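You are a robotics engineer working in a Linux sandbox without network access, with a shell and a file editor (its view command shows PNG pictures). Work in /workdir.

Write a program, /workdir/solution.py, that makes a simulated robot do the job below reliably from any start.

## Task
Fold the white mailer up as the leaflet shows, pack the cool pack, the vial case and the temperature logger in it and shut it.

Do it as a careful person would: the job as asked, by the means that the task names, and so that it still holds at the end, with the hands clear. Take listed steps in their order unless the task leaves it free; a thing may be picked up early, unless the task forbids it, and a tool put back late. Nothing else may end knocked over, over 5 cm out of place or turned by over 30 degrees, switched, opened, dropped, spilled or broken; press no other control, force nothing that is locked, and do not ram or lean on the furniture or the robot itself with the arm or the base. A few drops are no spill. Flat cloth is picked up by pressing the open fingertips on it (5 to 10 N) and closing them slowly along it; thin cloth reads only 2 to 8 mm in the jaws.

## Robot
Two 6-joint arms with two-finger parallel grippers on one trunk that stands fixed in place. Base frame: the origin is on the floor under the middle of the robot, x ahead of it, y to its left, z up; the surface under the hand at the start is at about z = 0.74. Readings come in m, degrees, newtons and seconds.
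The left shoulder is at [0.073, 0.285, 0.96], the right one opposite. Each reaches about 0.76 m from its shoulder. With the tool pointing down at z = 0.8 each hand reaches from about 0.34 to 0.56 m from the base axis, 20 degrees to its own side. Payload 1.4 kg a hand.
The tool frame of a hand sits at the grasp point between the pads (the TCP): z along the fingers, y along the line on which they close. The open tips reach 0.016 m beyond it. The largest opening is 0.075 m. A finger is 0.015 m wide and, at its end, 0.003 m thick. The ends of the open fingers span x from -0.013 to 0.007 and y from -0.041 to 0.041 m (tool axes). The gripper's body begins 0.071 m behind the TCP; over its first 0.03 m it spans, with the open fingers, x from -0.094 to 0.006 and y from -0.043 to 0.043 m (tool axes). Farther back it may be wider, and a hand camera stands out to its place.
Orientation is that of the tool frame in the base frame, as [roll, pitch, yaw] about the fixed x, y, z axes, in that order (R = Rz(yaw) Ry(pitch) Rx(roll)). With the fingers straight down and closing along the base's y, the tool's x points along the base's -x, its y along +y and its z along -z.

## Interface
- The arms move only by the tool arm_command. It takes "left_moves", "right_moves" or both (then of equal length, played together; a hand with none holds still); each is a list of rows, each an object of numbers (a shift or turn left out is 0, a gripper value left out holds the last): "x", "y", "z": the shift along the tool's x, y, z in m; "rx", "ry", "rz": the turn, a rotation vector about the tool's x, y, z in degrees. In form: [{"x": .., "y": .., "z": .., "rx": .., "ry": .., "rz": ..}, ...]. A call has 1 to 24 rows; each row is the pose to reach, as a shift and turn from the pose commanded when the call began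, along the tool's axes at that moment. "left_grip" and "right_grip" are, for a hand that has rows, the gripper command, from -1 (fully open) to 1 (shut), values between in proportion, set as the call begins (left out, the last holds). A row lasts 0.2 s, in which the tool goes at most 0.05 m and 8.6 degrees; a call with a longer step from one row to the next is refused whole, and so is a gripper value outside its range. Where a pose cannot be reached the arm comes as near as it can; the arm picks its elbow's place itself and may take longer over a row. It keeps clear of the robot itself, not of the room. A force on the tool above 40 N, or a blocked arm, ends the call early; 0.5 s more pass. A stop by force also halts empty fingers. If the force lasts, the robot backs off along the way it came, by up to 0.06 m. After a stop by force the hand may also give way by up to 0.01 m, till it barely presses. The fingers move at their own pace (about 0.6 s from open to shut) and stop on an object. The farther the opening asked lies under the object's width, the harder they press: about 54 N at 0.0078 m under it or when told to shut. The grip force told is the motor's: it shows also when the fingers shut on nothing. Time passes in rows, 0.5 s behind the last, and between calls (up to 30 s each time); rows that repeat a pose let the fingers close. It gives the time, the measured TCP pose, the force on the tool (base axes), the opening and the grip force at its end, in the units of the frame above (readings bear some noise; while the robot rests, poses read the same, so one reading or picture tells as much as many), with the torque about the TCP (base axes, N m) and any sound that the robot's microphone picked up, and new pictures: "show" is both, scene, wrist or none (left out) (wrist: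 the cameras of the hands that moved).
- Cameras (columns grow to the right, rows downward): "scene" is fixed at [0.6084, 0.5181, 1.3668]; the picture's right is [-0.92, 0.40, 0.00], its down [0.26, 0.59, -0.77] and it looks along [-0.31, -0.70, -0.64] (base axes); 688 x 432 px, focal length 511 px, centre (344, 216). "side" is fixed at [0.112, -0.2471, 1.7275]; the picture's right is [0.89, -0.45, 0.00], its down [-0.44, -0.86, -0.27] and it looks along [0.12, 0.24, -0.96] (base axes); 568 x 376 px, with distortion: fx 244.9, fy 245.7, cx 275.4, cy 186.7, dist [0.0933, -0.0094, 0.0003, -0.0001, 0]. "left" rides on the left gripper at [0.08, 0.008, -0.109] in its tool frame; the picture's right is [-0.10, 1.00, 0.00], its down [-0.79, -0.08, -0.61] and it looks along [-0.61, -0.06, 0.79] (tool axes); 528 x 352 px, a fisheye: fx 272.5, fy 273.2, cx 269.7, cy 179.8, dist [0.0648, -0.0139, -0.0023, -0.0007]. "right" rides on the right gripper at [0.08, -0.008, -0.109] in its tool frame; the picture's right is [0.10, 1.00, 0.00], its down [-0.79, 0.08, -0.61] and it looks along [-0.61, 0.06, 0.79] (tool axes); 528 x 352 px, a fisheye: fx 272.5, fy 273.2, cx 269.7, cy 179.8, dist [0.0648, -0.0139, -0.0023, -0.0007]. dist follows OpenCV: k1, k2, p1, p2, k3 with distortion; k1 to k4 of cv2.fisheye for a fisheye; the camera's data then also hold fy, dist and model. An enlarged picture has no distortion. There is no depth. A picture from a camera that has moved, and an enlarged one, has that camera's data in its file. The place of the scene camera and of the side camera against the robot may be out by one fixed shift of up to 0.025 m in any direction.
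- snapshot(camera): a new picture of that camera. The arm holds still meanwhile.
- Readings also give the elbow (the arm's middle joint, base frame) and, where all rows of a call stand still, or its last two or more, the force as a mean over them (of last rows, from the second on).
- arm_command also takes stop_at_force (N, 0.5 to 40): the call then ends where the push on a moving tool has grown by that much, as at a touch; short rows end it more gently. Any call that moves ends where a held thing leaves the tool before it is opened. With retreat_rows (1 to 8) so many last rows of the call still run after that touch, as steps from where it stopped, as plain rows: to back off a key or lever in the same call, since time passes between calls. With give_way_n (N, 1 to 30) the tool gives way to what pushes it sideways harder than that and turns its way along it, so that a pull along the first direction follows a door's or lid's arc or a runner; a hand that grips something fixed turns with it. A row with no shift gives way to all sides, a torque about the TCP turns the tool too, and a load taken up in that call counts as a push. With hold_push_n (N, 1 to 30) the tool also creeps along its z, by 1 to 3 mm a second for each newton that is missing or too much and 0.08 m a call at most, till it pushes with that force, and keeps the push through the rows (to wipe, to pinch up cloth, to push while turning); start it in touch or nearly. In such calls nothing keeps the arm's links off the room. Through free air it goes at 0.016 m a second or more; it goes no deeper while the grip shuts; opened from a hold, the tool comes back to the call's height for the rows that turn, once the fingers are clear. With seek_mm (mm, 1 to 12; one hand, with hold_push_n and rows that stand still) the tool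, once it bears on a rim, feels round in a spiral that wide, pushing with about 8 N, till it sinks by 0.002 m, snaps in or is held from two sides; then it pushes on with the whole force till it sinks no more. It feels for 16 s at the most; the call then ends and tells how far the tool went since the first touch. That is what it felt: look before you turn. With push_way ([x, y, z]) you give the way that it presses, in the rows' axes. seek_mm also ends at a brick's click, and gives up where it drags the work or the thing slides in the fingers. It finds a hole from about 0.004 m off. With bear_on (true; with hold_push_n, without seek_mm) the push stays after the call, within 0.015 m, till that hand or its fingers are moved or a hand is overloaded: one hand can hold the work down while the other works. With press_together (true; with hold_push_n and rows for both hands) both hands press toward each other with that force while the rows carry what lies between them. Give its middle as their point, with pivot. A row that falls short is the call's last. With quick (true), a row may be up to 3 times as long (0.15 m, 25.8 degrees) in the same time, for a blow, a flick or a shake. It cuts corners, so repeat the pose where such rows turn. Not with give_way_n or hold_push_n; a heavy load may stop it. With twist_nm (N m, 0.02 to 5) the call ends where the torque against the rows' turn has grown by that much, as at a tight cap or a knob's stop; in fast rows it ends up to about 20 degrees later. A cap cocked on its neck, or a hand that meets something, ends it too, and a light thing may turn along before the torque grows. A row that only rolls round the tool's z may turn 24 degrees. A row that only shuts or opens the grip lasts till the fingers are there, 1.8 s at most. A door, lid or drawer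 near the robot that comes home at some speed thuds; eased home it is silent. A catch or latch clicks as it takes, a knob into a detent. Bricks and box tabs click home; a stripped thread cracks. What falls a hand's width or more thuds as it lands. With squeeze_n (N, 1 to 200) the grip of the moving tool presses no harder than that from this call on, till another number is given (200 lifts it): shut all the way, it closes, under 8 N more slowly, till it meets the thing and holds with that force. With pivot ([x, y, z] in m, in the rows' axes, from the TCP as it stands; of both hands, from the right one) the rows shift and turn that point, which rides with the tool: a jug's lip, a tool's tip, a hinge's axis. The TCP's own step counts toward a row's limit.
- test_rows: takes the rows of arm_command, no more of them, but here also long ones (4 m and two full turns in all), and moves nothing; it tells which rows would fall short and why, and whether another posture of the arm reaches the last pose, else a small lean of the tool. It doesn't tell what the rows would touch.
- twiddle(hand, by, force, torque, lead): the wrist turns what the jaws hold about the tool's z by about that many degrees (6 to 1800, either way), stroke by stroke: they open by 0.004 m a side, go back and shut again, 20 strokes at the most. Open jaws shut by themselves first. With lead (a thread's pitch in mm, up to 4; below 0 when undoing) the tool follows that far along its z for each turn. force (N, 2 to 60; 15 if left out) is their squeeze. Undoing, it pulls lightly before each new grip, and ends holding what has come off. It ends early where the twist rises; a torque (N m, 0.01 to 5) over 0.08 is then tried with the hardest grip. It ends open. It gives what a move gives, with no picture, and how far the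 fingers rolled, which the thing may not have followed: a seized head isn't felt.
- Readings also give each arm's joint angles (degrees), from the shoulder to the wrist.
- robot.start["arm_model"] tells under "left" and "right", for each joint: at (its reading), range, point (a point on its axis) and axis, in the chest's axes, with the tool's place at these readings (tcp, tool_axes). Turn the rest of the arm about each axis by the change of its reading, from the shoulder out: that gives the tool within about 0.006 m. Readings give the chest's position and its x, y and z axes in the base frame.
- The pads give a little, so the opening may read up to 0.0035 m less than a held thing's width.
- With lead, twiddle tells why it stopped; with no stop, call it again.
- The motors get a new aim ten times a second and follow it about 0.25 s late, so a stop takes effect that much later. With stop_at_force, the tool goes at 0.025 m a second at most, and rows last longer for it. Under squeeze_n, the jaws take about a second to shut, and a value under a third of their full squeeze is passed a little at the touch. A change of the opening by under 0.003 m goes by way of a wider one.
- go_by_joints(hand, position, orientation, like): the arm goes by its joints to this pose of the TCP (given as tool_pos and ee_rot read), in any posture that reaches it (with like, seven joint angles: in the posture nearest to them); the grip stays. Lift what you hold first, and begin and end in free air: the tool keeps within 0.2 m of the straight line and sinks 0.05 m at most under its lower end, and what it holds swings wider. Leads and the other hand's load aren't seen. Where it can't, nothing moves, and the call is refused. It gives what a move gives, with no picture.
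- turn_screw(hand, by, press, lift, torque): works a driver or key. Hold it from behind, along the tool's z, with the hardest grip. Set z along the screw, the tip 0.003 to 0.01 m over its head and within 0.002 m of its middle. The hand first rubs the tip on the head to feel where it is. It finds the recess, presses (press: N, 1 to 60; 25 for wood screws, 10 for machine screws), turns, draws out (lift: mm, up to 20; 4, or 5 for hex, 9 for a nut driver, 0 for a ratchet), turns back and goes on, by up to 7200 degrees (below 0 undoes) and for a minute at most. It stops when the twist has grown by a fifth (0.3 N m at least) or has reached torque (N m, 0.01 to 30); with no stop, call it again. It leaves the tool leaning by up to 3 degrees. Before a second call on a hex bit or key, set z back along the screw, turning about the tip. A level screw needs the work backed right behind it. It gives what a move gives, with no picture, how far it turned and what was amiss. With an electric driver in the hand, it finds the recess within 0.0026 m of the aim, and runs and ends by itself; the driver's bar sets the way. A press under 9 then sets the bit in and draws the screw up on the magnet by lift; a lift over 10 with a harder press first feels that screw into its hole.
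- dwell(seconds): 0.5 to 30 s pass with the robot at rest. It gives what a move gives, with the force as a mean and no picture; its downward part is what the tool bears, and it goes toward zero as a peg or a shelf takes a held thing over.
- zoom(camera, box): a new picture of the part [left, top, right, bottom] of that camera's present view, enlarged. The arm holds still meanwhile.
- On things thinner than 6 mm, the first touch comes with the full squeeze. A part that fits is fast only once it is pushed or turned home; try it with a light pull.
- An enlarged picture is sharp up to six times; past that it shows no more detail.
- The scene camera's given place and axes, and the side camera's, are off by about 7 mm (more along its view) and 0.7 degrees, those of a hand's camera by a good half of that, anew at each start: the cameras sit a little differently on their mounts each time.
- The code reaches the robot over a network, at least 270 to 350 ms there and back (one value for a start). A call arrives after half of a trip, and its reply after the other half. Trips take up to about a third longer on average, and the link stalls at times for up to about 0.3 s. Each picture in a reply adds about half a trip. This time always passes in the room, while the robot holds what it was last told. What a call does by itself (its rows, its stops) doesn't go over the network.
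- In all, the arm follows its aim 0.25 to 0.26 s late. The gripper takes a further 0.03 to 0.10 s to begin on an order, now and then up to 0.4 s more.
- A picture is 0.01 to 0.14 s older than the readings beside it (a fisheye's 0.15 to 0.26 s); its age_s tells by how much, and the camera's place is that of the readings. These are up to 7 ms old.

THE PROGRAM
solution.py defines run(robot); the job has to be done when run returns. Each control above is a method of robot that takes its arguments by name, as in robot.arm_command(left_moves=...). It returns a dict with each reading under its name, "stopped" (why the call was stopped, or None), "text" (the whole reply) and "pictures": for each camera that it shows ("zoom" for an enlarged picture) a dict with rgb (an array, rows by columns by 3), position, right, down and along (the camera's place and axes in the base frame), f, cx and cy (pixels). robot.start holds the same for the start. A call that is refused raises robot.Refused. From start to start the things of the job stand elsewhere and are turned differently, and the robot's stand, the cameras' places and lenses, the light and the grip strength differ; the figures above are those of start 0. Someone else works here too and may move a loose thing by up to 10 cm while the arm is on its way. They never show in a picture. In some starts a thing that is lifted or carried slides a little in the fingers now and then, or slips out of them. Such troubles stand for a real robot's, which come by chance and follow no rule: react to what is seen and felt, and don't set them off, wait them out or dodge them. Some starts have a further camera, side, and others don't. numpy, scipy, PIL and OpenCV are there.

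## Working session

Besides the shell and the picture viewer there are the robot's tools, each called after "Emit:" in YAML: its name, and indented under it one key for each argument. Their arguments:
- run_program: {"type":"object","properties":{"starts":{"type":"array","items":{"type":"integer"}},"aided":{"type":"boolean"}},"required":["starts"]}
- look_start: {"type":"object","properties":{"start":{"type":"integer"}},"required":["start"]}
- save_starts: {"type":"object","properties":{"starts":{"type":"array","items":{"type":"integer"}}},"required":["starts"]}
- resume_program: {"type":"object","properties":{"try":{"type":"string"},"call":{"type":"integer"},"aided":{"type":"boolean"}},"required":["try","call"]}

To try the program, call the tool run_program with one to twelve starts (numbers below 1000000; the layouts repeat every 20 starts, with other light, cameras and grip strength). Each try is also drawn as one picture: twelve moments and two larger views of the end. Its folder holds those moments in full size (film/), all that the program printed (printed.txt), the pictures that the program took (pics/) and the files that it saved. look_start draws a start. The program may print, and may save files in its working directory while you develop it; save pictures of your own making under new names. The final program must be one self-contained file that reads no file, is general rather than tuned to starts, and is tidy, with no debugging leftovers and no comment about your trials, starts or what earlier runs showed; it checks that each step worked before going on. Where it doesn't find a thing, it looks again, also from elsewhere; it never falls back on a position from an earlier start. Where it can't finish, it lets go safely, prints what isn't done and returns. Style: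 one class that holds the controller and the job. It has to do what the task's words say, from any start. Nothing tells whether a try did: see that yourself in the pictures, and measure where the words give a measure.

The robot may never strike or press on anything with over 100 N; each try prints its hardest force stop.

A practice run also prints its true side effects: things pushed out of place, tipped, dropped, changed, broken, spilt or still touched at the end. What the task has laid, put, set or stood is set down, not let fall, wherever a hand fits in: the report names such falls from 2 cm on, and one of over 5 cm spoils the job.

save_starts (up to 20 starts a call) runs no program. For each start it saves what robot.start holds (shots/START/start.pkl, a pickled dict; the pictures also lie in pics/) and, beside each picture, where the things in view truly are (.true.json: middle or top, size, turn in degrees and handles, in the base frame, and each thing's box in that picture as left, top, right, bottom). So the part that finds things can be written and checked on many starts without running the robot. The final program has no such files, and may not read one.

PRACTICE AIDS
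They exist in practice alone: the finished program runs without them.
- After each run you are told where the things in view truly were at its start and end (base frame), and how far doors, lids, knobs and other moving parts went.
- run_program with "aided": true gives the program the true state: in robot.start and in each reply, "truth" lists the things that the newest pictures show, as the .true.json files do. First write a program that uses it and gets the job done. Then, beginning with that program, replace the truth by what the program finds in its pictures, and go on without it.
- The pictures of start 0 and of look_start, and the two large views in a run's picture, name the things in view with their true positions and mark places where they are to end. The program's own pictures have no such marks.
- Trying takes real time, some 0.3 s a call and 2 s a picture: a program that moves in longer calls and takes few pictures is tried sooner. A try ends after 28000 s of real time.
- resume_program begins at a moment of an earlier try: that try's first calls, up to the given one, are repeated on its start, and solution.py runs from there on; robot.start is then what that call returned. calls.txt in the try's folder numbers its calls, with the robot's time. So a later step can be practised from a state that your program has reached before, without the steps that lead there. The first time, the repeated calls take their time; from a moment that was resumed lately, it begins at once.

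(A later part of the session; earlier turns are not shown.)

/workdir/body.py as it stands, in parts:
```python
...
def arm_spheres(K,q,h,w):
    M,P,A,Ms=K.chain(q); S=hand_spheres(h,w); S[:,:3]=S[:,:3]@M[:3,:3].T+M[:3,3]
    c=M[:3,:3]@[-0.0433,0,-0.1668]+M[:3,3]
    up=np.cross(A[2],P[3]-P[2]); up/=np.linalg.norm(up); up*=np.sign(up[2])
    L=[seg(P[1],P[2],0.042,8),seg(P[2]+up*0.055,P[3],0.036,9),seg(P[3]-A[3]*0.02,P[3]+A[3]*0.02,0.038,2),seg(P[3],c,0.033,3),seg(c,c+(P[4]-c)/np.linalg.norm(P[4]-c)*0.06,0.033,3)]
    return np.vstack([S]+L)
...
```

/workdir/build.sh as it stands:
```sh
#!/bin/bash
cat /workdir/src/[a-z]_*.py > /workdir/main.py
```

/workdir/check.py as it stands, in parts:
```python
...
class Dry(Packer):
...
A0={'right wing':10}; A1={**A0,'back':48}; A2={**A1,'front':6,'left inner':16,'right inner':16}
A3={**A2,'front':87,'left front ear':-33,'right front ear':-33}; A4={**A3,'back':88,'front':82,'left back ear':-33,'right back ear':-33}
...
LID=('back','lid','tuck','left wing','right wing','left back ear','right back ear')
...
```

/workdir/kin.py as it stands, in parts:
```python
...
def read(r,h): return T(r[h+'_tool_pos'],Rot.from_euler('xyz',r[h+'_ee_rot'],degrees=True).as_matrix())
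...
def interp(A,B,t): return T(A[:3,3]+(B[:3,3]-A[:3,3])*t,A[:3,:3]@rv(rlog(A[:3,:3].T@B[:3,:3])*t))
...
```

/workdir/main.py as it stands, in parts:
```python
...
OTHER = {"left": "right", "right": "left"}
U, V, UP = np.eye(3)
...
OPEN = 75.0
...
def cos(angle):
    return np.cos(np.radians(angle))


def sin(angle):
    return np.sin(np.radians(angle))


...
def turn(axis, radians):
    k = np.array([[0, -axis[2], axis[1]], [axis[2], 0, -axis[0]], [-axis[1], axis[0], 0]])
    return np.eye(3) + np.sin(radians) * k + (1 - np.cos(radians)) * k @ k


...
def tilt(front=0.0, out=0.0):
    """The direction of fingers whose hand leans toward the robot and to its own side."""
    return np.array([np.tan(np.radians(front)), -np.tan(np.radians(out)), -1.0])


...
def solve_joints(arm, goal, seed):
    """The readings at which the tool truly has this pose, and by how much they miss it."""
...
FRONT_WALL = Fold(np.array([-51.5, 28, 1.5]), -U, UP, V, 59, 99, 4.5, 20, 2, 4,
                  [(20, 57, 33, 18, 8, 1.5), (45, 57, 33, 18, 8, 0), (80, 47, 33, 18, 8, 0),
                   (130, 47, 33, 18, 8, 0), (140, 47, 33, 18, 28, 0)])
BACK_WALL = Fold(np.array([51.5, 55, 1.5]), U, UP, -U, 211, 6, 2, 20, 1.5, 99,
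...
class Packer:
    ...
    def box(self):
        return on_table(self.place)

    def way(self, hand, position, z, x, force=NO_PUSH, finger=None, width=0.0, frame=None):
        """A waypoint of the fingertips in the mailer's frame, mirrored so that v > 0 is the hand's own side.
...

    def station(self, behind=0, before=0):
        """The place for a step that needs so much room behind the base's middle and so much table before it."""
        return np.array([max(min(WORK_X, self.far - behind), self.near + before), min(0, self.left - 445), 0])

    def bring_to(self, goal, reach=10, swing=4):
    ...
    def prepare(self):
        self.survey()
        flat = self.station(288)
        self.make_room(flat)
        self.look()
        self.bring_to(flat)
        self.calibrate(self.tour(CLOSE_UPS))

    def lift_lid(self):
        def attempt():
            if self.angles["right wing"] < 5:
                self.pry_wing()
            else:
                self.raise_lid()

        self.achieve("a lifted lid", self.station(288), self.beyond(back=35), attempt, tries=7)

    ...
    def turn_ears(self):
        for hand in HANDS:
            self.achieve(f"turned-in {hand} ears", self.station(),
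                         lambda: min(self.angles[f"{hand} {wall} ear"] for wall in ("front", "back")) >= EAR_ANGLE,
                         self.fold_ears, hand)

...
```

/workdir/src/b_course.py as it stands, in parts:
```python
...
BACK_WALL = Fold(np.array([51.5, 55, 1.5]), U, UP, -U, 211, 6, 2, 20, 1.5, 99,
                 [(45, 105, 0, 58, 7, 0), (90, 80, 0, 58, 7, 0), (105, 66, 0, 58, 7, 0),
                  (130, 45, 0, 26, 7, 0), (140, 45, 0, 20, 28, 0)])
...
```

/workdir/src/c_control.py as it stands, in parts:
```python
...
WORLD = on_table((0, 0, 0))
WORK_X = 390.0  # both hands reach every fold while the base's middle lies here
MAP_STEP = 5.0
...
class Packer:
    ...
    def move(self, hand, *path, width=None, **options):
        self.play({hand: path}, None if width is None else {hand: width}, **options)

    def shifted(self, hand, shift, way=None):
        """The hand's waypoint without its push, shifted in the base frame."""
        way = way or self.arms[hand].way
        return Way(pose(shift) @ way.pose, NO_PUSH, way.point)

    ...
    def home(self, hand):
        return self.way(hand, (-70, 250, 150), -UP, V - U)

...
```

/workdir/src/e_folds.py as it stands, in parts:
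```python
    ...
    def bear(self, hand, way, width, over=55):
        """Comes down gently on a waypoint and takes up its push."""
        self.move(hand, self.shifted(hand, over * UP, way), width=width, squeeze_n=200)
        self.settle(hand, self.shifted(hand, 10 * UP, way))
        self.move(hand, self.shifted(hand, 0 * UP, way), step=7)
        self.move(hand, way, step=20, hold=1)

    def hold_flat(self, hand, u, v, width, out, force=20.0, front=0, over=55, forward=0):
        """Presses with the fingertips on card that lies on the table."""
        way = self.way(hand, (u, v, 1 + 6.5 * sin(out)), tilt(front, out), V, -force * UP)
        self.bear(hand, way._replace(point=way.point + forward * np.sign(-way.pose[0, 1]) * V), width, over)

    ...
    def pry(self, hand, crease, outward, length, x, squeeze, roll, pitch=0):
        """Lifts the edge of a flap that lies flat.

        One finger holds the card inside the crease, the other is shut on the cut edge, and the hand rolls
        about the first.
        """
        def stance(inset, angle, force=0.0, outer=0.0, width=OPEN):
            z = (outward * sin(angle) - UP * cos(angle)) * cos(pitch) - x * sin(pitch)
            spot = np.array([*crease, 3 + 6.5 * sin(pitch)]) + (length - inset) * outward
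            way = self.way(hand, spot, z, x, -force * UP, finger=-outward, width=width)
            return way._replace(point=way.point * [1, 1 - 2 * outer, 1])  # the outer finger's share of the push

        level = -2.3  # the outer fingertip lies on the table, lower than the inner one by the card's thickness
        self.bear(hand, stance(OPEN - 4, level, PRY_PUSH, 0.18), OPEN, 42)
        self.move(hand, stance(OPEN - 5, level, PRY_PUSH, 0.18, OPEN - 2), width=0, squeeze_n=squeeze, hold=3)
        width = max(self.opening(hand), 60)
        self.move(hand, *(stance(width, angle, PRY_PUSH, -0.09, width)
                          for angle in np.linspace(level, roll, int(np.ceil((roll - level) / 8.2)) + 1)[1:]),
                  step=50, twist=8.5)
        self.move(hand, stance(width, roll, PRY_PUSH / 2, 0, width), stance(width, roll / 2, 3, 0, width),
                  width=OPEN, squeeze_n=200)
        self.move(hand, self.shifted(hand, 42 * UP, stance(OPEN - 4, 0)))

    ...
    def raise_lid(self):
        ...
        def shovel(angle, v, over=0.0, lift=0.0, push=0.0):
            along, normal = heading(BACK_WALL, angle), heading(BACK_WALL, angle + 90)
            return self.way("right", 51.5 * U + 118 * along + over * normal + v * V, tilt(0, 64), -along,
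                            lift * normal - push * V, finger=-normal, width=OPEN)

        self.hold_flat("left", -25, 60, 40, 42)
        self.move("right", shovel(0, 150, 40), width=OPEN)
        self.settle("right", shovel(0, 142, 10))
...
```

```bash
cd /workdir && cat > ed.py <<'E'
def sub(f,a,b,c=1):
    f='/workdir/'+(f if '/' in f or f.startswith(('dev','check')) else 'src/'+f); s=open(f).read(); assert a in s,(f,a[:80]); assert c!=1 or s.count(a)==1,('many',f,a[:80]); open(f,'w').write(s.replace(a,b))
def cut(f,a,b,new):
    """replace from the start of a up to (not including) b"""
    f='/workdir/'+(f if '/' in f or f.startswith(('dev','check')) else 'src/'+f); s=open(f).read(); i=s.index(a); j=s.index(b,i+len(a)) if b else len(s); open(f,'w').write(s[:i]+new+s[j:])
E
python3 - <<'E'
from ed import *
f='e_folds.py'
sub(f,'''        self.bear(hand, stance(OPEN - 4, level''','''        self.move(OTHER[hand], self.home(OTHER[hand]))
        self.bear(hand, stance(OPEN - 4, level''')
sub(f,'''            return self.way("right", 51.5 * U + 118 * along + over * normal + v * V, tilt(0, 64), -along,
                            lift * normal - push * V, finger=-normal, width=OPEN)

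        self.hold_flat("left", -25, 60, 40, 42)
''','''            slant = turn(UP, np.radians(np.interp(angle, [15, 60], [14, 0])))  # spares reach and room at the back
            return self.way("right", 51.5 * U + 118 * along + over * normal + v * V, slant @ tilt(0, 64),
                            slant @ -along, lift * normal - push * V, finger=-normal, width=OPEN)

        self.hold_flat("left", -8, 60, 40, 42, front=14)
''')
sub('b_course.py','[(45, 105, 0, 58, 7, 0), (90, 80, 0, 58, 7, 0),','[(40, 100, 18, 58, 7, 0), (90, 80, 0, 58, 7, 0),')
E
./build.sh; for x in 250 300 350 370; do python3 check.py wingpry,lid,slide,close "[($x,0,0),($x,-45,0)]" | grep -v "^   .*behind"; done; for x in 320 350 370; do echo == $x; python3 check.py back,earsL,earsR,sideL,sideR "[($x,0,0),($x,-45,0)]" | grep -v "^   .*\(behind\|card\)"; done
```

```text
wingpry joint 29 elbow 77 plat 60 arms 150 behind -191 left -208 table 76 card 73
lid joint 22 elbow 99 plat 19 arms 148 behind -238 left -125 table 29 card 26
wingpry joint 30 elbow 57 plat 105 arms 150 behind -190 left -249 table 77 card 74
lid joint 19 elbow 82 plat 65 arms 148 behind -238 left -233 table 29 card 26
slide joint 29 elbow 125 plat 102 arms 80 behind -11 left -253 table 51 card 48
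close joint 31 elbow 92 plat 93 arms 95 behind -154 left -327 table 92 card 97
wingpry joint 29 elbow 46 plat 124 arms 150 behind -190 left -249 table 77 card 74
lid joint 17 elbow 74 plat 83 arms 148 behind -238 left -234 table 29 card 26
slide joint 34 elbow 121 plat 121 arms 80 behind -11 left -253 table 51 card 48
close joint 31 elbow 92 plat 93 arms 95 behind -134 left -327 table 92 card 93
== 320
back joint 10 elbow 88 plat 28 arms 150 behind -191 left -352 table 20 card 47
== 350
back joint 7 elbow 78 plat 57 arms 150 behind -191 left -352 table 21 card 47
== 370
back joint 4 elbow 70 plat 75 arms 150 behind -191 left -353 table 21 card 47Traceback (most recent call last):
  File "/workdir/check.py", line 80, in <module>
    for n in names: check(n,places)
                    ~~~~~^^^^^^^^^^
  File "/workdir/check.py", line 69, in check
    try: f(d); d.look()
         ~^^^
  File "/workdir/check.py", line 59, in <lambda>
    STEPS={'wingpry':({},lambda d:d.pry_wing(),()),'lid':(A0,lambda d:d.raise_lid(),()),'frontpry':(A1,lambda d:d.pry_front(),()),
                                  ~~~~~~~~~~^^
  File "/workdir/main.py", line 1219, in pry_wing
    self.pry("right", (170, 82.3), V, 50.2, -U, 9, 22, pitch=22)
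    ~~~~~~~~^^^^^^^^^^^^^^^^^^^^^^^^^^^^^^^^^^^^^^^^^^^^^^^^^^^^
  File "/workdir/main.py", line 1171, in pry
    self.move(OTHER[hand], self.home(OTHER[hand]))
    ~~~~~~~~~^^^^^^^^^^^^^^^^^^^^^^^^^^^^^^^^^^^^^
  File "/workdir/main.py", line 772, in move
    self.play({hand: path}, None if width is None else {hand: width}, **options)
    ~~~~~~~~~^^^^^^^^^^^^^^^^^^^^^^^^^^^^^^^^^^^^^^^^^^^^^^^^^^^^^^^^^^^^^^^^^^^
  File "/workdir/main.py", line 755, in play
    self.send(taken, {**options, "show": show} if show and not rows else options)
    ~~~~~~~~~^^^^^^^^^^^^^^^^^^^^^^^^^^^^^^^^^^^^^^^^^^^^^^^^^^^^^^^^^^^^^^^^^^^^
  File "/workdir/check.py", line 42, in send
    k=P[:,0]>300; s.note('left',-((P[k,1]+P[k,3]-np.interp(w[k]-P[k,3],[70,71,135,136],[5,25,25,50])).max()-s.place[1]))
                                  ~~~~~~~~~~~~~~~~~~~~~~~~~~~~~~~~~~~~~~~~~~~~~~~~~~~~~~~~~~~~~~~~~~~~~~~^^
    return umr_maximum(a, axis, None, out, keepdims, initial, where)
ValueError: zero-size array to reduction operation maximum which has no identity
Traceback (most recent call last):
  File "/workdir/check.py", line 80, in <module>
    for n in names: check(n,places)
                    ~~~~~^^^^^^^^^^
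  File "/workdir/check.py", line 69, in check
    try: f(d); d.look()
         ~^^^
  File "/workdir/check.py", line 64, in <lambda>
    'slide':({},lambda d:d.slide(d.place+[5,5,3]),()),'slide2':(A4,lambda d:d.slide(d.place+[5,5,3]),()),'slide3':(A6,lambda d:d.slide(d.place+[5,5,3]),()),'close':({},lambda d:d.tour(CLOSE_UPS),())}
                         ~~~~~~~^^^^^^^^^^^^^^^^^
  File "/workdir/main.py", line 1108, in slide
    self.play(together(touching(0, 50)), dict.fromkeys(HANDS, 0), squeeze_n=200)
    ~~~~~~~~~^^^^^^^^^^^^^^^^^^^^^^^^^^^^^^^^^^^^^^^^^^^^^^^^^^^^^^^^^^^^^^^^^^^
  File "/workdir/main.py", line 755, in play
    self.send(taken, {**options, "show": show} if show and not rows else options)
    ~~~~~~~~~^^^^^^^^^^^^^^^^^^^^^^^^^^^^^^^^^^^^^^^^^^^^^^^^^^^^^^^^^^^^^^^^^^^^
  File "/workdir/check.py", line 42, in send
    k=P[:,0]>300; s.note('left',-((P[k,1]+P[k,3]-np.interp(w[k]-P[k,3],[70,71,135,136],[5,25,25,50])).max()-s.place[1]))
                                  ~~~~~~~~~~~~~~~~~~~~~~~~~~~~~~~~~~~~~~~~~~~~~~~~~~~~~~~~~~~~~~~~~~~~~~~^^
ValueError: zero-size array to reduction operation maximum which has no identity
Traceback (most recent call last):
  File "/workdir/check.py", line 80, in <module>
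    for n in names: check(n,places)
                    ~~~~~^^^^^^^^^^
  File "/workdir/check.py", line 69, in check
    try: f(d); d.look()
         ~^^^
  File "/workdir/check.py", line 61, in <lambda>
    'earsL':(A4,lambda d:d.fold_ears('left'),()),'earsR':(A4,lambda d:d.fold_ears('right'),()),'sideL':(A5,lambda d:d.fold_side('left'),()),'sideR':(A5,lambda d:d.fold_side('right'),()),
                         ~~~~~~~~~~~^^^^^^^^
  File "/workdir/main.py", line 1290, in fold_ears
    self.move(hand, self.shifted(hand, 70 * UP, entry), entry)
    ~~~~~~~~~^^^^^^^^^^^^^^^^^^^^^^^^^^^^^^^^^^^^^^^^^^^^^^^^^
  File "/workdir/main.py", line 772, in move
    self.play({hand: path}, None if width is None else {hand: width}, **options)
    ~~~~~~~~~^^^^^^^^^^^^^^^^^^^^^^^^^^^^^^^^^^^^^^^^^^^^^^^^^^^^^^^^^^^^^^^^^^^
  File "/workdir/main.py", line 755, in play
    self.send(taken, {**options, "show": show} if show and not rows else options)
    ~~~~~~~~~^^^^^^^^^^^^^^^^^^^^^^^^^^^^^^^^^^^^^^^^^^^^^^^^^^^^^^^^^^^^^^^^^^^^
  File "/workdir/check.py", line 42, in send
    k=P[:,0]>300; s.note('left',-((P[k,1]+P[k,3]-np.interp(w[k]-P[k,3],[70,71,135,136],[5,25,25,50])).max()-s.place[1]))
                                  ~~~~~~~~~~~~~~~~~~~~~~~~~~~~~~~~~~~~~~~~~~~~~~~~~~~~~~~~~~~~~~~~~~~~~~~^^
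ValueError: zero-size array to reduction operation maximum which has no identity
Traceback (most recent call last):
  File "/workdir/check.py", line 80, in <module>
    for n in names: check(n,places)
                    ~~~~~^^^^^^^^^^
  File "/workdir/check.py", line 69, in check
    try: f(d); d.look()
         ~^^^
  File "/workdir/check.py", line 61, in <lambda>
    'earsL':(A4,lambda d:d.fold_ears('left'),()),'earsR':(A4,lambda d:d.fold_ears('right'),()),'sideL':(A5,lambda d:d.fold_side('left'),()),'sideR':(A5,lambda d:d.fold_side('right'),()),
                         ~~~~~~~~~~~^^^^^^^^
  File "/workdir/main.py", line 1290, in fold_ears
    self.move(hand, self.shifted(hand, 70 * UP, entry), entry)
    ~~~~~~~~~^^^^^^^^^^^^^^^^^^^^^^^^^^^^^^^^^^^^^^^^^^^^^^^^^
  File "/workdir/main.py", line 772, in move
    self.play({hand: path}, None if width is None else {hand: width}, **options)
    ~~~~~~~~~^^^^^^^^^^^^^^^^^^^^^^^^^^^^^^^^^^^^^^^^^^^^^^^^^^^^^^^^^^^^^^^^^^^
  File "/workdir/main.py", line 755, in play
    self.send(taken, {**options, "show": show} if show and not rows else options)
    ~~~~~~~~~^^^^^^^^^^^^^^^^^^^^^^^^^^^^^^^^^^^^^^^^^^^^^^^^^^^^^^^^^^^^^^^^^^^^
  File "/workdir/check.py", line 42, in send
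    k=P[:,0]>300; s.note('left',-((P[k,1]+P[k,3]-np.interp(w[k]-P[k,3],[70,71,135,136],[5,25,25,50])).max()-s.place[1]))
                                  ~~~~~~~~~~~~~~~~~~~~~~~~~~~~~~~~~~~~~~~~~~~~~~~~~~~~~~~~~~~~~~~~~~~~~~~^^
ValueError: zero-size array to reduction operation maximum which has no identity
Traceback (most recent call last):
  File "/workdir/check.py", line 80, in <module>
    for n in names: check(n,places)
                    ~~~~~^^^^^^^^^^
  File "/workdir/check.py", line 69, in check
    try: f(d); d.look()
         ~^^^
  File "/workdir/check.py", line 61, in <lambda>
    'earsL':(A4,lambda d:d.fold_ears('left'),()),'earsR':(A4,lambda d:d.fold_ears('right'),()),'sideL':(A5,lambda d:d.fold_side('left'),()),'sideR':(A5,lambda d:d.fold_side('right'),()),
                         ~~~~~~~~~~~^^^^^^^^
  File "/workdir/main.py", line 1290, in fold_ears
    self.move(hand, self.shifted(hand, 70 * UP, entry), entry)
    ~~~~~~~~~^^^^^^^^^^^^^^^^^^^^^^^^^^^^^^^^^^^^^^^^^^^^^^^^^
  File "/workdir/main.py", line 772, in move
    self.play({hand: path}, None if width is None else {hand: width}, **options)
    ~~~~~~~~~^^^^^^^^^^^^^^^^^^^^^^^^^^^^^^^^^^^^^^^^^^^^^^^^^^^^^^^^^^^^^^^^^^^
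  File "/workdir/main.py", line 755, in play
    self.send(taken, {**options, "show": show} if show and not rows else options)
    ~~~~~~~~~^^^^^^^^^^^^^^^^^^^^^^^^^^^^^^^^^^^^^^^^^^^^^^^^^^^^^^^^^^^^^^^^^^^^
  File "/workdir/check.py", line 42, in send
    k=P[:,0]>300; s.note('left',-((P[k,1]+P[k,3]-np.interp(w[k]-P[k,3],[70,71,135,136],[5,25,25,50])).max()-s.place[1]))
                                  ~~~~~~~~~~~~~~~~~~~~~~~~~~~~~~~~~~~~~~~~~~~~~~~~~~~~~~~~~~~~~~~~~~~~~~~^^
ValueError: zero-size array to reduction operation maximum which has no identity
```

```bash
cd /workdir && python3 - <<'E'
from ed import *
sub('check.py',"[5,25,25,50])).max()","[5,25,25,50])).max(initial=0)")
E
(python3 check.py wingpry,lid,slide,close "[(250,0,0),(250,-45,0)]"; for x in 340 360; do echo == $x; python3 check.py earsL,earsR,sideL,sideR "[($x,0,0),($x,-45,0)]"; done; python3 check.py front,frontpry,sidepry,pack,wingL,wingR,tuck,shut "[(400,0,4),(400,-45,-4)]";python3 check.py frontpry "[(440,0,4),(440,-45,-4)]" ) 2>&1 | grep -v "^   .*\(behind\|card\)" | tail -40
```

```text
wingpry joint 26 elbow 91 plat 36 arms 149 behind -191 left -45 table 76 card 73
lid joint 10 elbow 114 plat -13 arms 147 behind -238 left -45 table 29 card 26
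       plat -13 raise_lid:1235 l (250, 0, 0)
slide joint 20 elbow 136 plat 31 arms 84 behind -10 left -45 table 48 card 46
close joint 29 elbow 92 plat 67 arms 95 behind -254 left -327 table 92 card 100
== 340
earsL joint 12 elbow 92 plat 15 arms 43 behind -173 left -370 table 35 card 4
       plat 15 fold_ears:1290 l (340, 0, 0)
earsR joint 6 elbow 87 plat 15 arms 42 behind -176 left -243 table 35 card 2
       plat 15 fold_ears:1290 r (340, 0, 0)
sideL joint 12 elbow 114 plat -0 arms 19 behind -64 left -438 table 13 card 9
       plat -0 fold_side:1325 l (340, 0, 0)
       left -438 fold_side:1312  (340, 0, 0)
sideR joint 12 elbow 117 plat -0 arms 25 behind -64 left -243 table 13 card 10
       plat -0 fold_side:1325 r (340, -45, 0)
== 360
earsL joint 16 elbow 85 plat 34 arms 43 behind -173 left -370 table 36 card 4
earsR joint 10 elbow 80 plat 34 arms 42 behind -176 left -266 table 35 card 2
sideL joint 16 elbow 112 plat 19 arms 23 behind -64 left -430 table 13 card 9
sideR joint 16 elbow 112 plat 19 arms 29 behind -64 left -266 table 13 card 10
front joint 27 elbow 94 plat 16 arms 55 behind -52 left -255 table 27 card 10
frontpry joint 18 elbow 69 plat 76 arms 47 behind 7 left -270 table 80 card 77
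sidepry joint 12 elbow 64 plat 88 arms 150 behind -56 left -270 table 65 card 31
pack joint 34 elbow 91 plat 61 arms 38 behind -37 left -466 table 62 card 22
       left -466 pack:1354  (400, -45, -4)
wingL joint 21 elbow 91 plat 28 arms 104 behind -102 left -368 table 55 card 2
wingR joint 19 elbow 84 plat 30 arms 101 behind -102 left -270 table 55 card -1
tuck joint 8 elbow 56 plat 30 arms 50 behind -57 left -270 table 94 card 54
shut joint 27 elbow 63 plat 103 arms 37 behind -2 left -297 table 67 card 81
frontpry joint 9 elbow 52 plat 113 arms 50 behind 5 left -299 table 80 card 77
```

```bash
cd /workdir && python3 - <<'E'
from ed import *
sub('e_folds.py','''        self.hold_flat("left", -8, 60, 40, 42, front=14)
''','''        lean = np.interp(self.place[0], [280, 340], [0, 14])  # the table may end under the front wall
        self.hold_flat("left", -25 + 1.2 * lean, 60, 40, 42, front=lean)
''')
sub('b_course.py','''[(20, 57, 33, 18, 8, 1.5), (45, 57, 33, 18, 8, 0), (80, 47, 33, 18, 8, 0),
                   (130, 47, 33, 18, 8, 0), (140, 47, 33, 18, 28, 0)]''','''[(20, 57, 30, 18, 8, 1.5), (45, 57, 32, 18, 8, 0), (80, 47, 33, 18, 8, 0),
                   (130, 47, 33, 18, 8, 0), (140, 47, 33, 18, 28, 0)]''')
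sub('c_control.py','WORK_X = 390.0','WORK_X = 395.0')
sub('d_items.py','''    def station(self, behind=0, before=0):
        """The place for a step that needs so much room behind the base's middle and so much table before it."""
        return np.array([max(min(WORK_X, self.far - behind), self.near + before), min(0, self.left - 445), 0])
''','''    def station(self, behind=0, before=0, farthest=WORK_X):
        """The place for a step that needs so much room behind the base's middle and so much table before it."""
        return np.array([max(min(farthest, self.far - behind), self.near + before), min(0, self.left - 445), 0])
''')
sub('f_job.py','flat = self.station(288)','flat = self.station(288, farthest=360)')
sub('f_job.py','"a lifted lid", self.station(288)','"a lifted lid", self.station(288, farthest=360)')
sub('f_job.py','''ears", self.station(),''','''ears", self.station(188),''')
E
./build.sh; (python3 check.py lid "[(250,0,0),(250,-45,0),(370,-45,4),(370,0,-4)]";python3 check.py front "[(385,0,4),(385,-45,-4)]"; python3 check.py back,earsL,earsR "[(405,0,4),(405,-45,-4),(405,-45,4),(405,0,-4)]" ) 2>&1 | grep -v "^   .*\(behind\|card\)" | tail -40; sed -n '1255,1262p' main.py
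```

```text
lid joint 10 elbow 61 plat -11 arms 148 behind -253 left -236 table 25 card 22
       plat -11 raise_lid:1236 l (250, 0, 0)
front joint 26 elbow 98 plat 11 arms 55 behind -52 left -245 table 27 card 10
       plat 11 fold_front:1252 r (385, -45, -4)
   FAIL (405, -45, 4) the right hand can't reach that far ['fold_back:1264', 'move:772', 'play:748']
back joint -2 elbow 46 plat 99 arms 150 behind -208 left -352 table 21 card 47
       joint -2 fold_back:1264 rJ4 (405, 0, 4)
earsL joint 20 elbow 50 plat 74 arms 44 behind -193 left -370 table 36 card 4
earsR joint 12 elbow 42 plat 74 arms 43 behind -195 left -269 table 36 card 3
       elbow 42 fold_ears:1279 r (405, -45, 4)
        self.ease_back("right", FRONT_WALL, 145, 130, 110, 90, 70)
        self.move("right", self.way("right", (-100, 80, 110), tilt(33, 18), V), self.home("right"))
        self.move("left", *self.lifting("left", 70))

    def fold_back(self):
        start = np.clip(self.angles["back"] - 17, 25, 65)
        entry = self.pushing("right", BACK_WALL, start)
        aside = self.shifted("right", -125 * self.box[:3, 1], entry)
```

```bash
cd /workdir && python3 - <<'E'
from ed import *
sub('e_folds.py','''        lean = np.interp(self.place[0], [280, 340], [0, 14])  # the table may end under the front wall
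        self.hold_flat("left", -25 + 1.2 * lean, 60, 40, 42, front=lean)
''','''        lean = np.interp(self.place[0], [250, 340], [-8, 14])  # clear of the robot's plate and the table's edge
        self.hold_flat("left", -23 + lean, 60, 40, 34, front=lean)
''')
sub('e_folds.py','''        aside = self.shifted("right", -125 * self.box[:3, 1], entry)
''','''        aside = self.way("right", (51.5 + 100 * cos(start), 165, 100 * sin(start) - 6), tilt(14, 48), -U)
''')
E
./build.sh; (python3 check.py lid "[(245,0,0),(245,-45,0),(370,-45,4),(370,0,-4)]"; python3 check.py back "[(405,0,4),(405,-45,-4),(405,-45,4),(405,0,-4)]" ) 2>&1 | grep -v "^   .*\(behind\|card\)" | tail -40
```

```text
lid joint 9 elbow 61 plat 4 arms 113 behind -253 left -234 table 37 card 30
       plat 4 raise_lid:1236 l (245, -45, 0)
   FAIL (405, -45, 4) the right hand can't reach that far ['fold_back:1264', 'move:772', 'play:748']
back joint -2 elbow 46 plat 99 arms 150 behind -199 left -352 table 21 card 47
       joint -2 fold_back:1264 rJ4 (405, 0, 4)
```

```bash
cd /workdir && cat > s8.py <<'E'
from check import *
np.set_printoptions(precision=0,suppress=True,linewidth=200)
d=Dry((405,-45,4),A3); d.skip=LID
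for p,t in (((60,240,130),tilt(0,58)),((60,220,130),tilt(10,40)),((137,165,45),tilt(14,48)),((137,55,50),tilt(18,58))):
    w=d.way('right',p,t,-U); print(p,np.degrees(solve_joints(d.arms['right'],w.pose,d.arms['right'].rest)[0]))
for u,fr,out in ((-31,-8,34),(-25,0,42),(-25,0,25),(-15,-8,34),(-35,-16,34)):
    d=Dry((245,-45,0),A0); d.skip=(); d.hold_flat('left',u,60,40,out,front=fr); a=d.arms['left']
    S=body.arm_spheres(KK['left'],a.sent,'left',40); g=(np.linalg.norm(np.maximum(0,np.maximum([-0.14,-0.43,0.80]-S[:,:3],S[:,:3]-[0.15,0.43,0.855])),axis=1)-S[:,3]); g[len(S)-25:len(S)-12]=1
    print(u,fr,out,d.rec['plat'][0],len(S)-g.argmin(),S[g.argmin()]*1000,np.degrees(a.sent))
E
python3 s8.py 2>&1 | tail
```

```text
(60, 240, 130) [-15.  75.  29. 106.  37. -34.]
(60, 220, 130) [-10.  46.  70.  65.  49. -12.]
(137, 165, 45) [-4. 69. 50. 55. 41. -2.]
(137, 55, 50) [ 6. 65. 65. 29. 34. 18.]
-31 -8 34 4.353900889439667 44 [167. 110. 805.  13.] [ 51.  27. 142.   2.  71. -32.]
-25 0 42 -10.56674259588765 49 [152. 100. 806.  13.] [ 51.  26. 154. -13.  71. -31.]
-25 0 25 -2.117473542337921 44 [161.  96. 809.  13.] [ 57.  27. 139.   7.  79. -30.]
-15 -8 34 19.33681554090917 44 [182. 109. 804.  13.] [ 48.  29. 140.   4.  70. -34.]
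-35 -16 34 21.57623177801579 58 [170. 107. 793.   0.] [ 48.  31. 137.   7.  67. -34.]
```

```bash
cd /workdir && ls && wc -l src/*.py && cat build.sh && cat devwrap.py && cat solution.py
```

```text
__pycache__
body.py
build.sh
cal9.pkl
calib.py
cam.py
check.py
dev.py
devwrap.py
ed.py
exp1.py
exp2.py
exp3.py
fake.py
gapinfo.py
geo.py
items.json
job.py
kin.py
kpfit.py
last.sh
look.py
mail.py
main.py
model.py
pics
poses.json
q1.py
q2.py
q3.py
q4.py
q5.py
rect.py
runs
s1.py
s2.py
s3.py
s4.py
s5.py
s6.py
s7.py
s8.py
shots
solution.py
src
start0
t1.py
t2.py
t3.py
t4.py
t5.py
t6.py
t7.py
t8.py
t9.py
top.py
top2.py
v
x9.pkl
  300 src/a_base.py
   62 src/b_course.py
  243 src/b_vision.py
  305 src/c_control.py
  224 src/d_items.py
  301 src/e_folds.py
   77 src/f_job.py
    4 src/z_run.py
 1516 total
#!/bin/bash
cat /workdir/src/[a-z]_*.py > /workdir/main.py
# logging subclass of the real program (development only)
import sys, pickle, json, os, time, traceback, inspect
sys.path.insert(0,'/workdir')
import numpy as np, cv2
import main
from main import *
np.set_printoptions(precision=1,suppress=True,linewidth=200)
SH={'front wall':'front','back wall':'back','lid':'lid','tuck flap':'tuck'}
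for s_ in HANDS:
    for n,k in (('front ear','front ear'),('back ear','back ear'),('outer wall','wall'),('wall top','top'),('inner wall','inner'),('lid wing','wing')): SH[s_+' '+n]=s_+' '+k
AB={'front':'F','back':'B','lid':'lid','tuck':'tuck'}
for s_ in HANDS:
    for n,k in (('front ear','fe'),('back ear','be'),('wall','o'),('top','t'),('inner','i'),('wing','w')): AB[s_+' '+n]=s_[0].upper()+k
PV={'front wall':(-51.5,0),'back wall':(51.5,0),'left outer wall':(0,93.4),'right outer wall':(0,-93.4)}
def read_truth(r):
    ang={}; items={}; P=[];Q=[]; yaw=None; extra=None
    for t in r.get('truth') or []:
        n=t['name']
        if 'now' in t and n[13:] in SH: ang[SH[n[13:]]]=t['now']
        if n=='white mailer': P.append((0,0));Q.append(t['centre'][:2]); yaw=np.radians(t['yaw']+90); extra=(round(t['centre'][2]*1000-741),t.get('tilt'))
        if n[13:] in PV and 'pivot' in t: P.append(PV[n[13:]]);Q.append(t['pivot'][:2])
        if n in ITEMS: items[n]=np.r_[np.array(t['centre'][:2])*1000,t['yaw']+90,t['centre'][2]*1000-740,t.get('tilt',0)]
    place=None
    if len(P)>1 or yaw is not None:
        P=np.array(P,float);Q=np.array(Q)*1000; p=P-P.mean(0); q=Q-Q.mean(0)
        if len(P)>2 or yaw is None: yaw=np.arctan2((p[:,0]*q[:,1]-p[:,1]*q[:,0]).sum(),(p*q).sum())
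        place=np.r_[Q.mean(0)-turn(UP,yaw)[:2,:2]@P.mean(0),np.degrees(yaw)]
    return place,ang,items,extra
class Counter:
    def __init__(s,robot,d): s.r=robot; s.d=d; s.start=robot.start; s.Refused=robot.Refused
    def __getattr__(s,name):
        f=getattr(s.r,name)
        def g(**a):
            r=f(**a); s.d.n+=1; s.d.seen(r); return r
        return g
def fmt(ang,thr=0.6): return ' '.join(f'{AB[k]}={v:.0f}' for k,v in ang.items() if abs(v)>thr)
class Dev(Packer):
    def __init__(s,robot,state=None):
        s.n=0; s.out=open('log.txt','w'); s.tplace=None; s.tang={}; s.titems={}; s.textra=None; s.fresh={}; s.gauge=np.eye(4); s.shown={}
        s.data=[]; s.shots=[]; s.t0=time.time(); s.ims=[]; s.states={}
        if state:
            s.robot=Counter(robot,s); s.reply=robot.start
            s.__dict__.update(pickle.load(open(f'/workdir/runs/{state[0]}/state.pkl','rb'))[state[1]]); s.seen(robot.start)
        else: s.seen(robot.start); super().__init__(Counter(robot,s))
    def log(s,*a): print(*a,file=s.out,flush=True)
    def mark(s,name=''):
        skip=('robot','reply','out','data','shots','ims','states','t0','views')
        s.states[s.n]=pickle.loads(pickle.dumps({k:v for k,v in s.__dict__.items() if k not in skip}))
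        pickle.dump(s.states,open('state.pkl','wb')); s.log(f'== {s.n} {name} t={s.reply.get("t")} real={time.time()-s.t0:.0f}')
    def seen(s,r):
        p,a,i,e=read_truth(r); s.fresh=a
        if p is not None: s.tplace=p
        s.tang.update(a); s.titems.update(i); s.textra=e
    def true_place(s,p=None):
        M=s.gauge@on_table(s.tplace if p is None else p); return np.r_[M[:2,3],np.degrees(np.arctan2(M[1,0],M[0,0]))]
    def caller(s):
        names=[f.function+':'+str(f.lineno) for f in inspect.stack(0)[2:8] if f.function not in('play','move','settle','take_views','<listcomp>','<lambda>')]
        return names[0] if names else ''
    def send(s,rows,options):
        super().send(rows,options); r=s.reply; o=[]
        for h in rows[0]:
            a=s.arms[h]; e=apply(s.measured(h),a.way.point)-apply(a.way.pose,a.way.point); m=np.array([1,SIDE[h],1])
            o.append(f'{h[0]} {s.tip(h)} e{(e@s.box[:3,:3])*m}'+(f' F{(a.way.force@s.box[:3,:3])*m}' if a.way.force.any() else '')+f' w{s.opening(h):.0f}')
            s.data.append((s.n,h,a.sent,read_joints(r,h),a.way.force,r[h+'_wrist_force'],rows[-2][h][2] if len(rows)>1 else None))
        ch={k:v for k,v in s.fresh.items() if abs(v-s.shown.get(k,0))>1}; s.shown.update(ch)
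        d=''
        if s.tplace is not None and s.place.any():
            dp=s.true_place()-s.place
            if np.abs(dp).max()>1.5: d=f'dp{dp}'
            if s.textra and (abs(s.textra[0])>2): d+=f' z{s.textra}'
        extra=[k+': '+str(v) for k,v in r.items() if not (k in('t','text','stopped','truth','pictures') or k.startswith(('left_','right_','chest')) or 'allow a turn' in k or 'stops so far' in k)]
        s.log(s.n,s.caller(),*o,'|',fmt(ch,-1),d,*extra)
    def view(s,hand):
        v=super().view(hand); p=s.reply['pictures'][hand]
        s.shots.append(dict(n=s.n,hand=hand,picture=p,joints=v.joints,camera=v.camera,tplace=s.tplace,gauge=s.gauge,tang=dict(s.tang),fresh=dict(s.fresh),titems=dict(s.titems),place=np.array(s.place),angles=dict(s.angles),who=s.caller()))
        return v
    def sight_blank(s,view,place):
        r=super().sight_blank(view,place)
        if r is None: s.log('  no sight',view.hand)
        return r
    def calibrate(s,views):
        t=time.time(); s.log('coarse',s.place,'true',s.tplace); super().calibrate(views)
        for h,a in s.arms.items():
            x=a.errors; E=[]
            for seen in s.blank_sightings[-1][1]:
                if seen.hand==h:
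                    A=s.box@seen.camera@np.linalg.inv(camera_mount(a)); B=tool_pose(a,seen.joints); E.append(np.r_[B[:3,3]-A[:3,3],apart(A,B)[1]])
            s.log(' ',h,np.degrees(x[:6]),x[6:9],np.degrees(x[9:12]),x[12:15],np.degrees(x[15:18]),round(x[18],2),'rms',np.sqrt(np.mean(np.square(E),0)),'tips',np.nanstd(s.fingertips[h],0).ravel())
        s.log('place',s.place,'true',s.tplace,f'{time.time()-t:.1f}s')
        if s.tplace is not None: s.gauge=s.box@np.linalg.inv(on_table(s.tplace))
    def sight_near(s,view,name):
        r=super().sight_near(view,name); s.log_items([name]); return r
    def find_items(s,views,names):
        super().find_items(views,names); s.log_items(names)
    def look(s,*a,**k):
        r=super().look(*a,**k); s.log('  look',s.place,'err',s.place-s.true_place() if s.tplace is not None else ''); return r
    def log_items(s,names):
        for n in names:
            t=s.true_place(s.titems[n][:3]) if n in s.titems else None; e=None
            if t is not None and n in s.items: e=s.items[n]-t; e[2]=(e[2]+90)%180-90
            s.log('  item',n,s.items.get(n),'err',e)
    def map_table(s,views):
        super().map_table(views); s.log('near',s.near,'far',s.far,'left',s.left); cv2.imwrite('room.png',np.clip(s.room[::-1,::-1]*3+(s.room[::-1,::-1]>0)*60,0,255).astype(np.uint8))
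    def save(s):
        pickle.dump(s.data,open('data.pkl','wb')); pickle.dump(s.shots,open('shots.pkl','wb')); s.mark('end')
    def guarded(s,f):
        try: f()
        except Exception: s.log(traceback.format_exc())
        s.save()
import sys; sys.path.insert(0,'/workdir')
from devwrap import *
def run(robot):
    d=Dev(robot)
    def job():
        d.survey(); d.mark('surveyed')
        x=min(WORK_X,d.far-280)
        d.make_room(np.array([x,0,0])); d.mark('room')
        d.look(); d.bring_to(x); d.mark('slid')
        d.calibrate(d.tour(CLOSE_UPS)); d.mark('calibrated')
    d.guarded(job)
```

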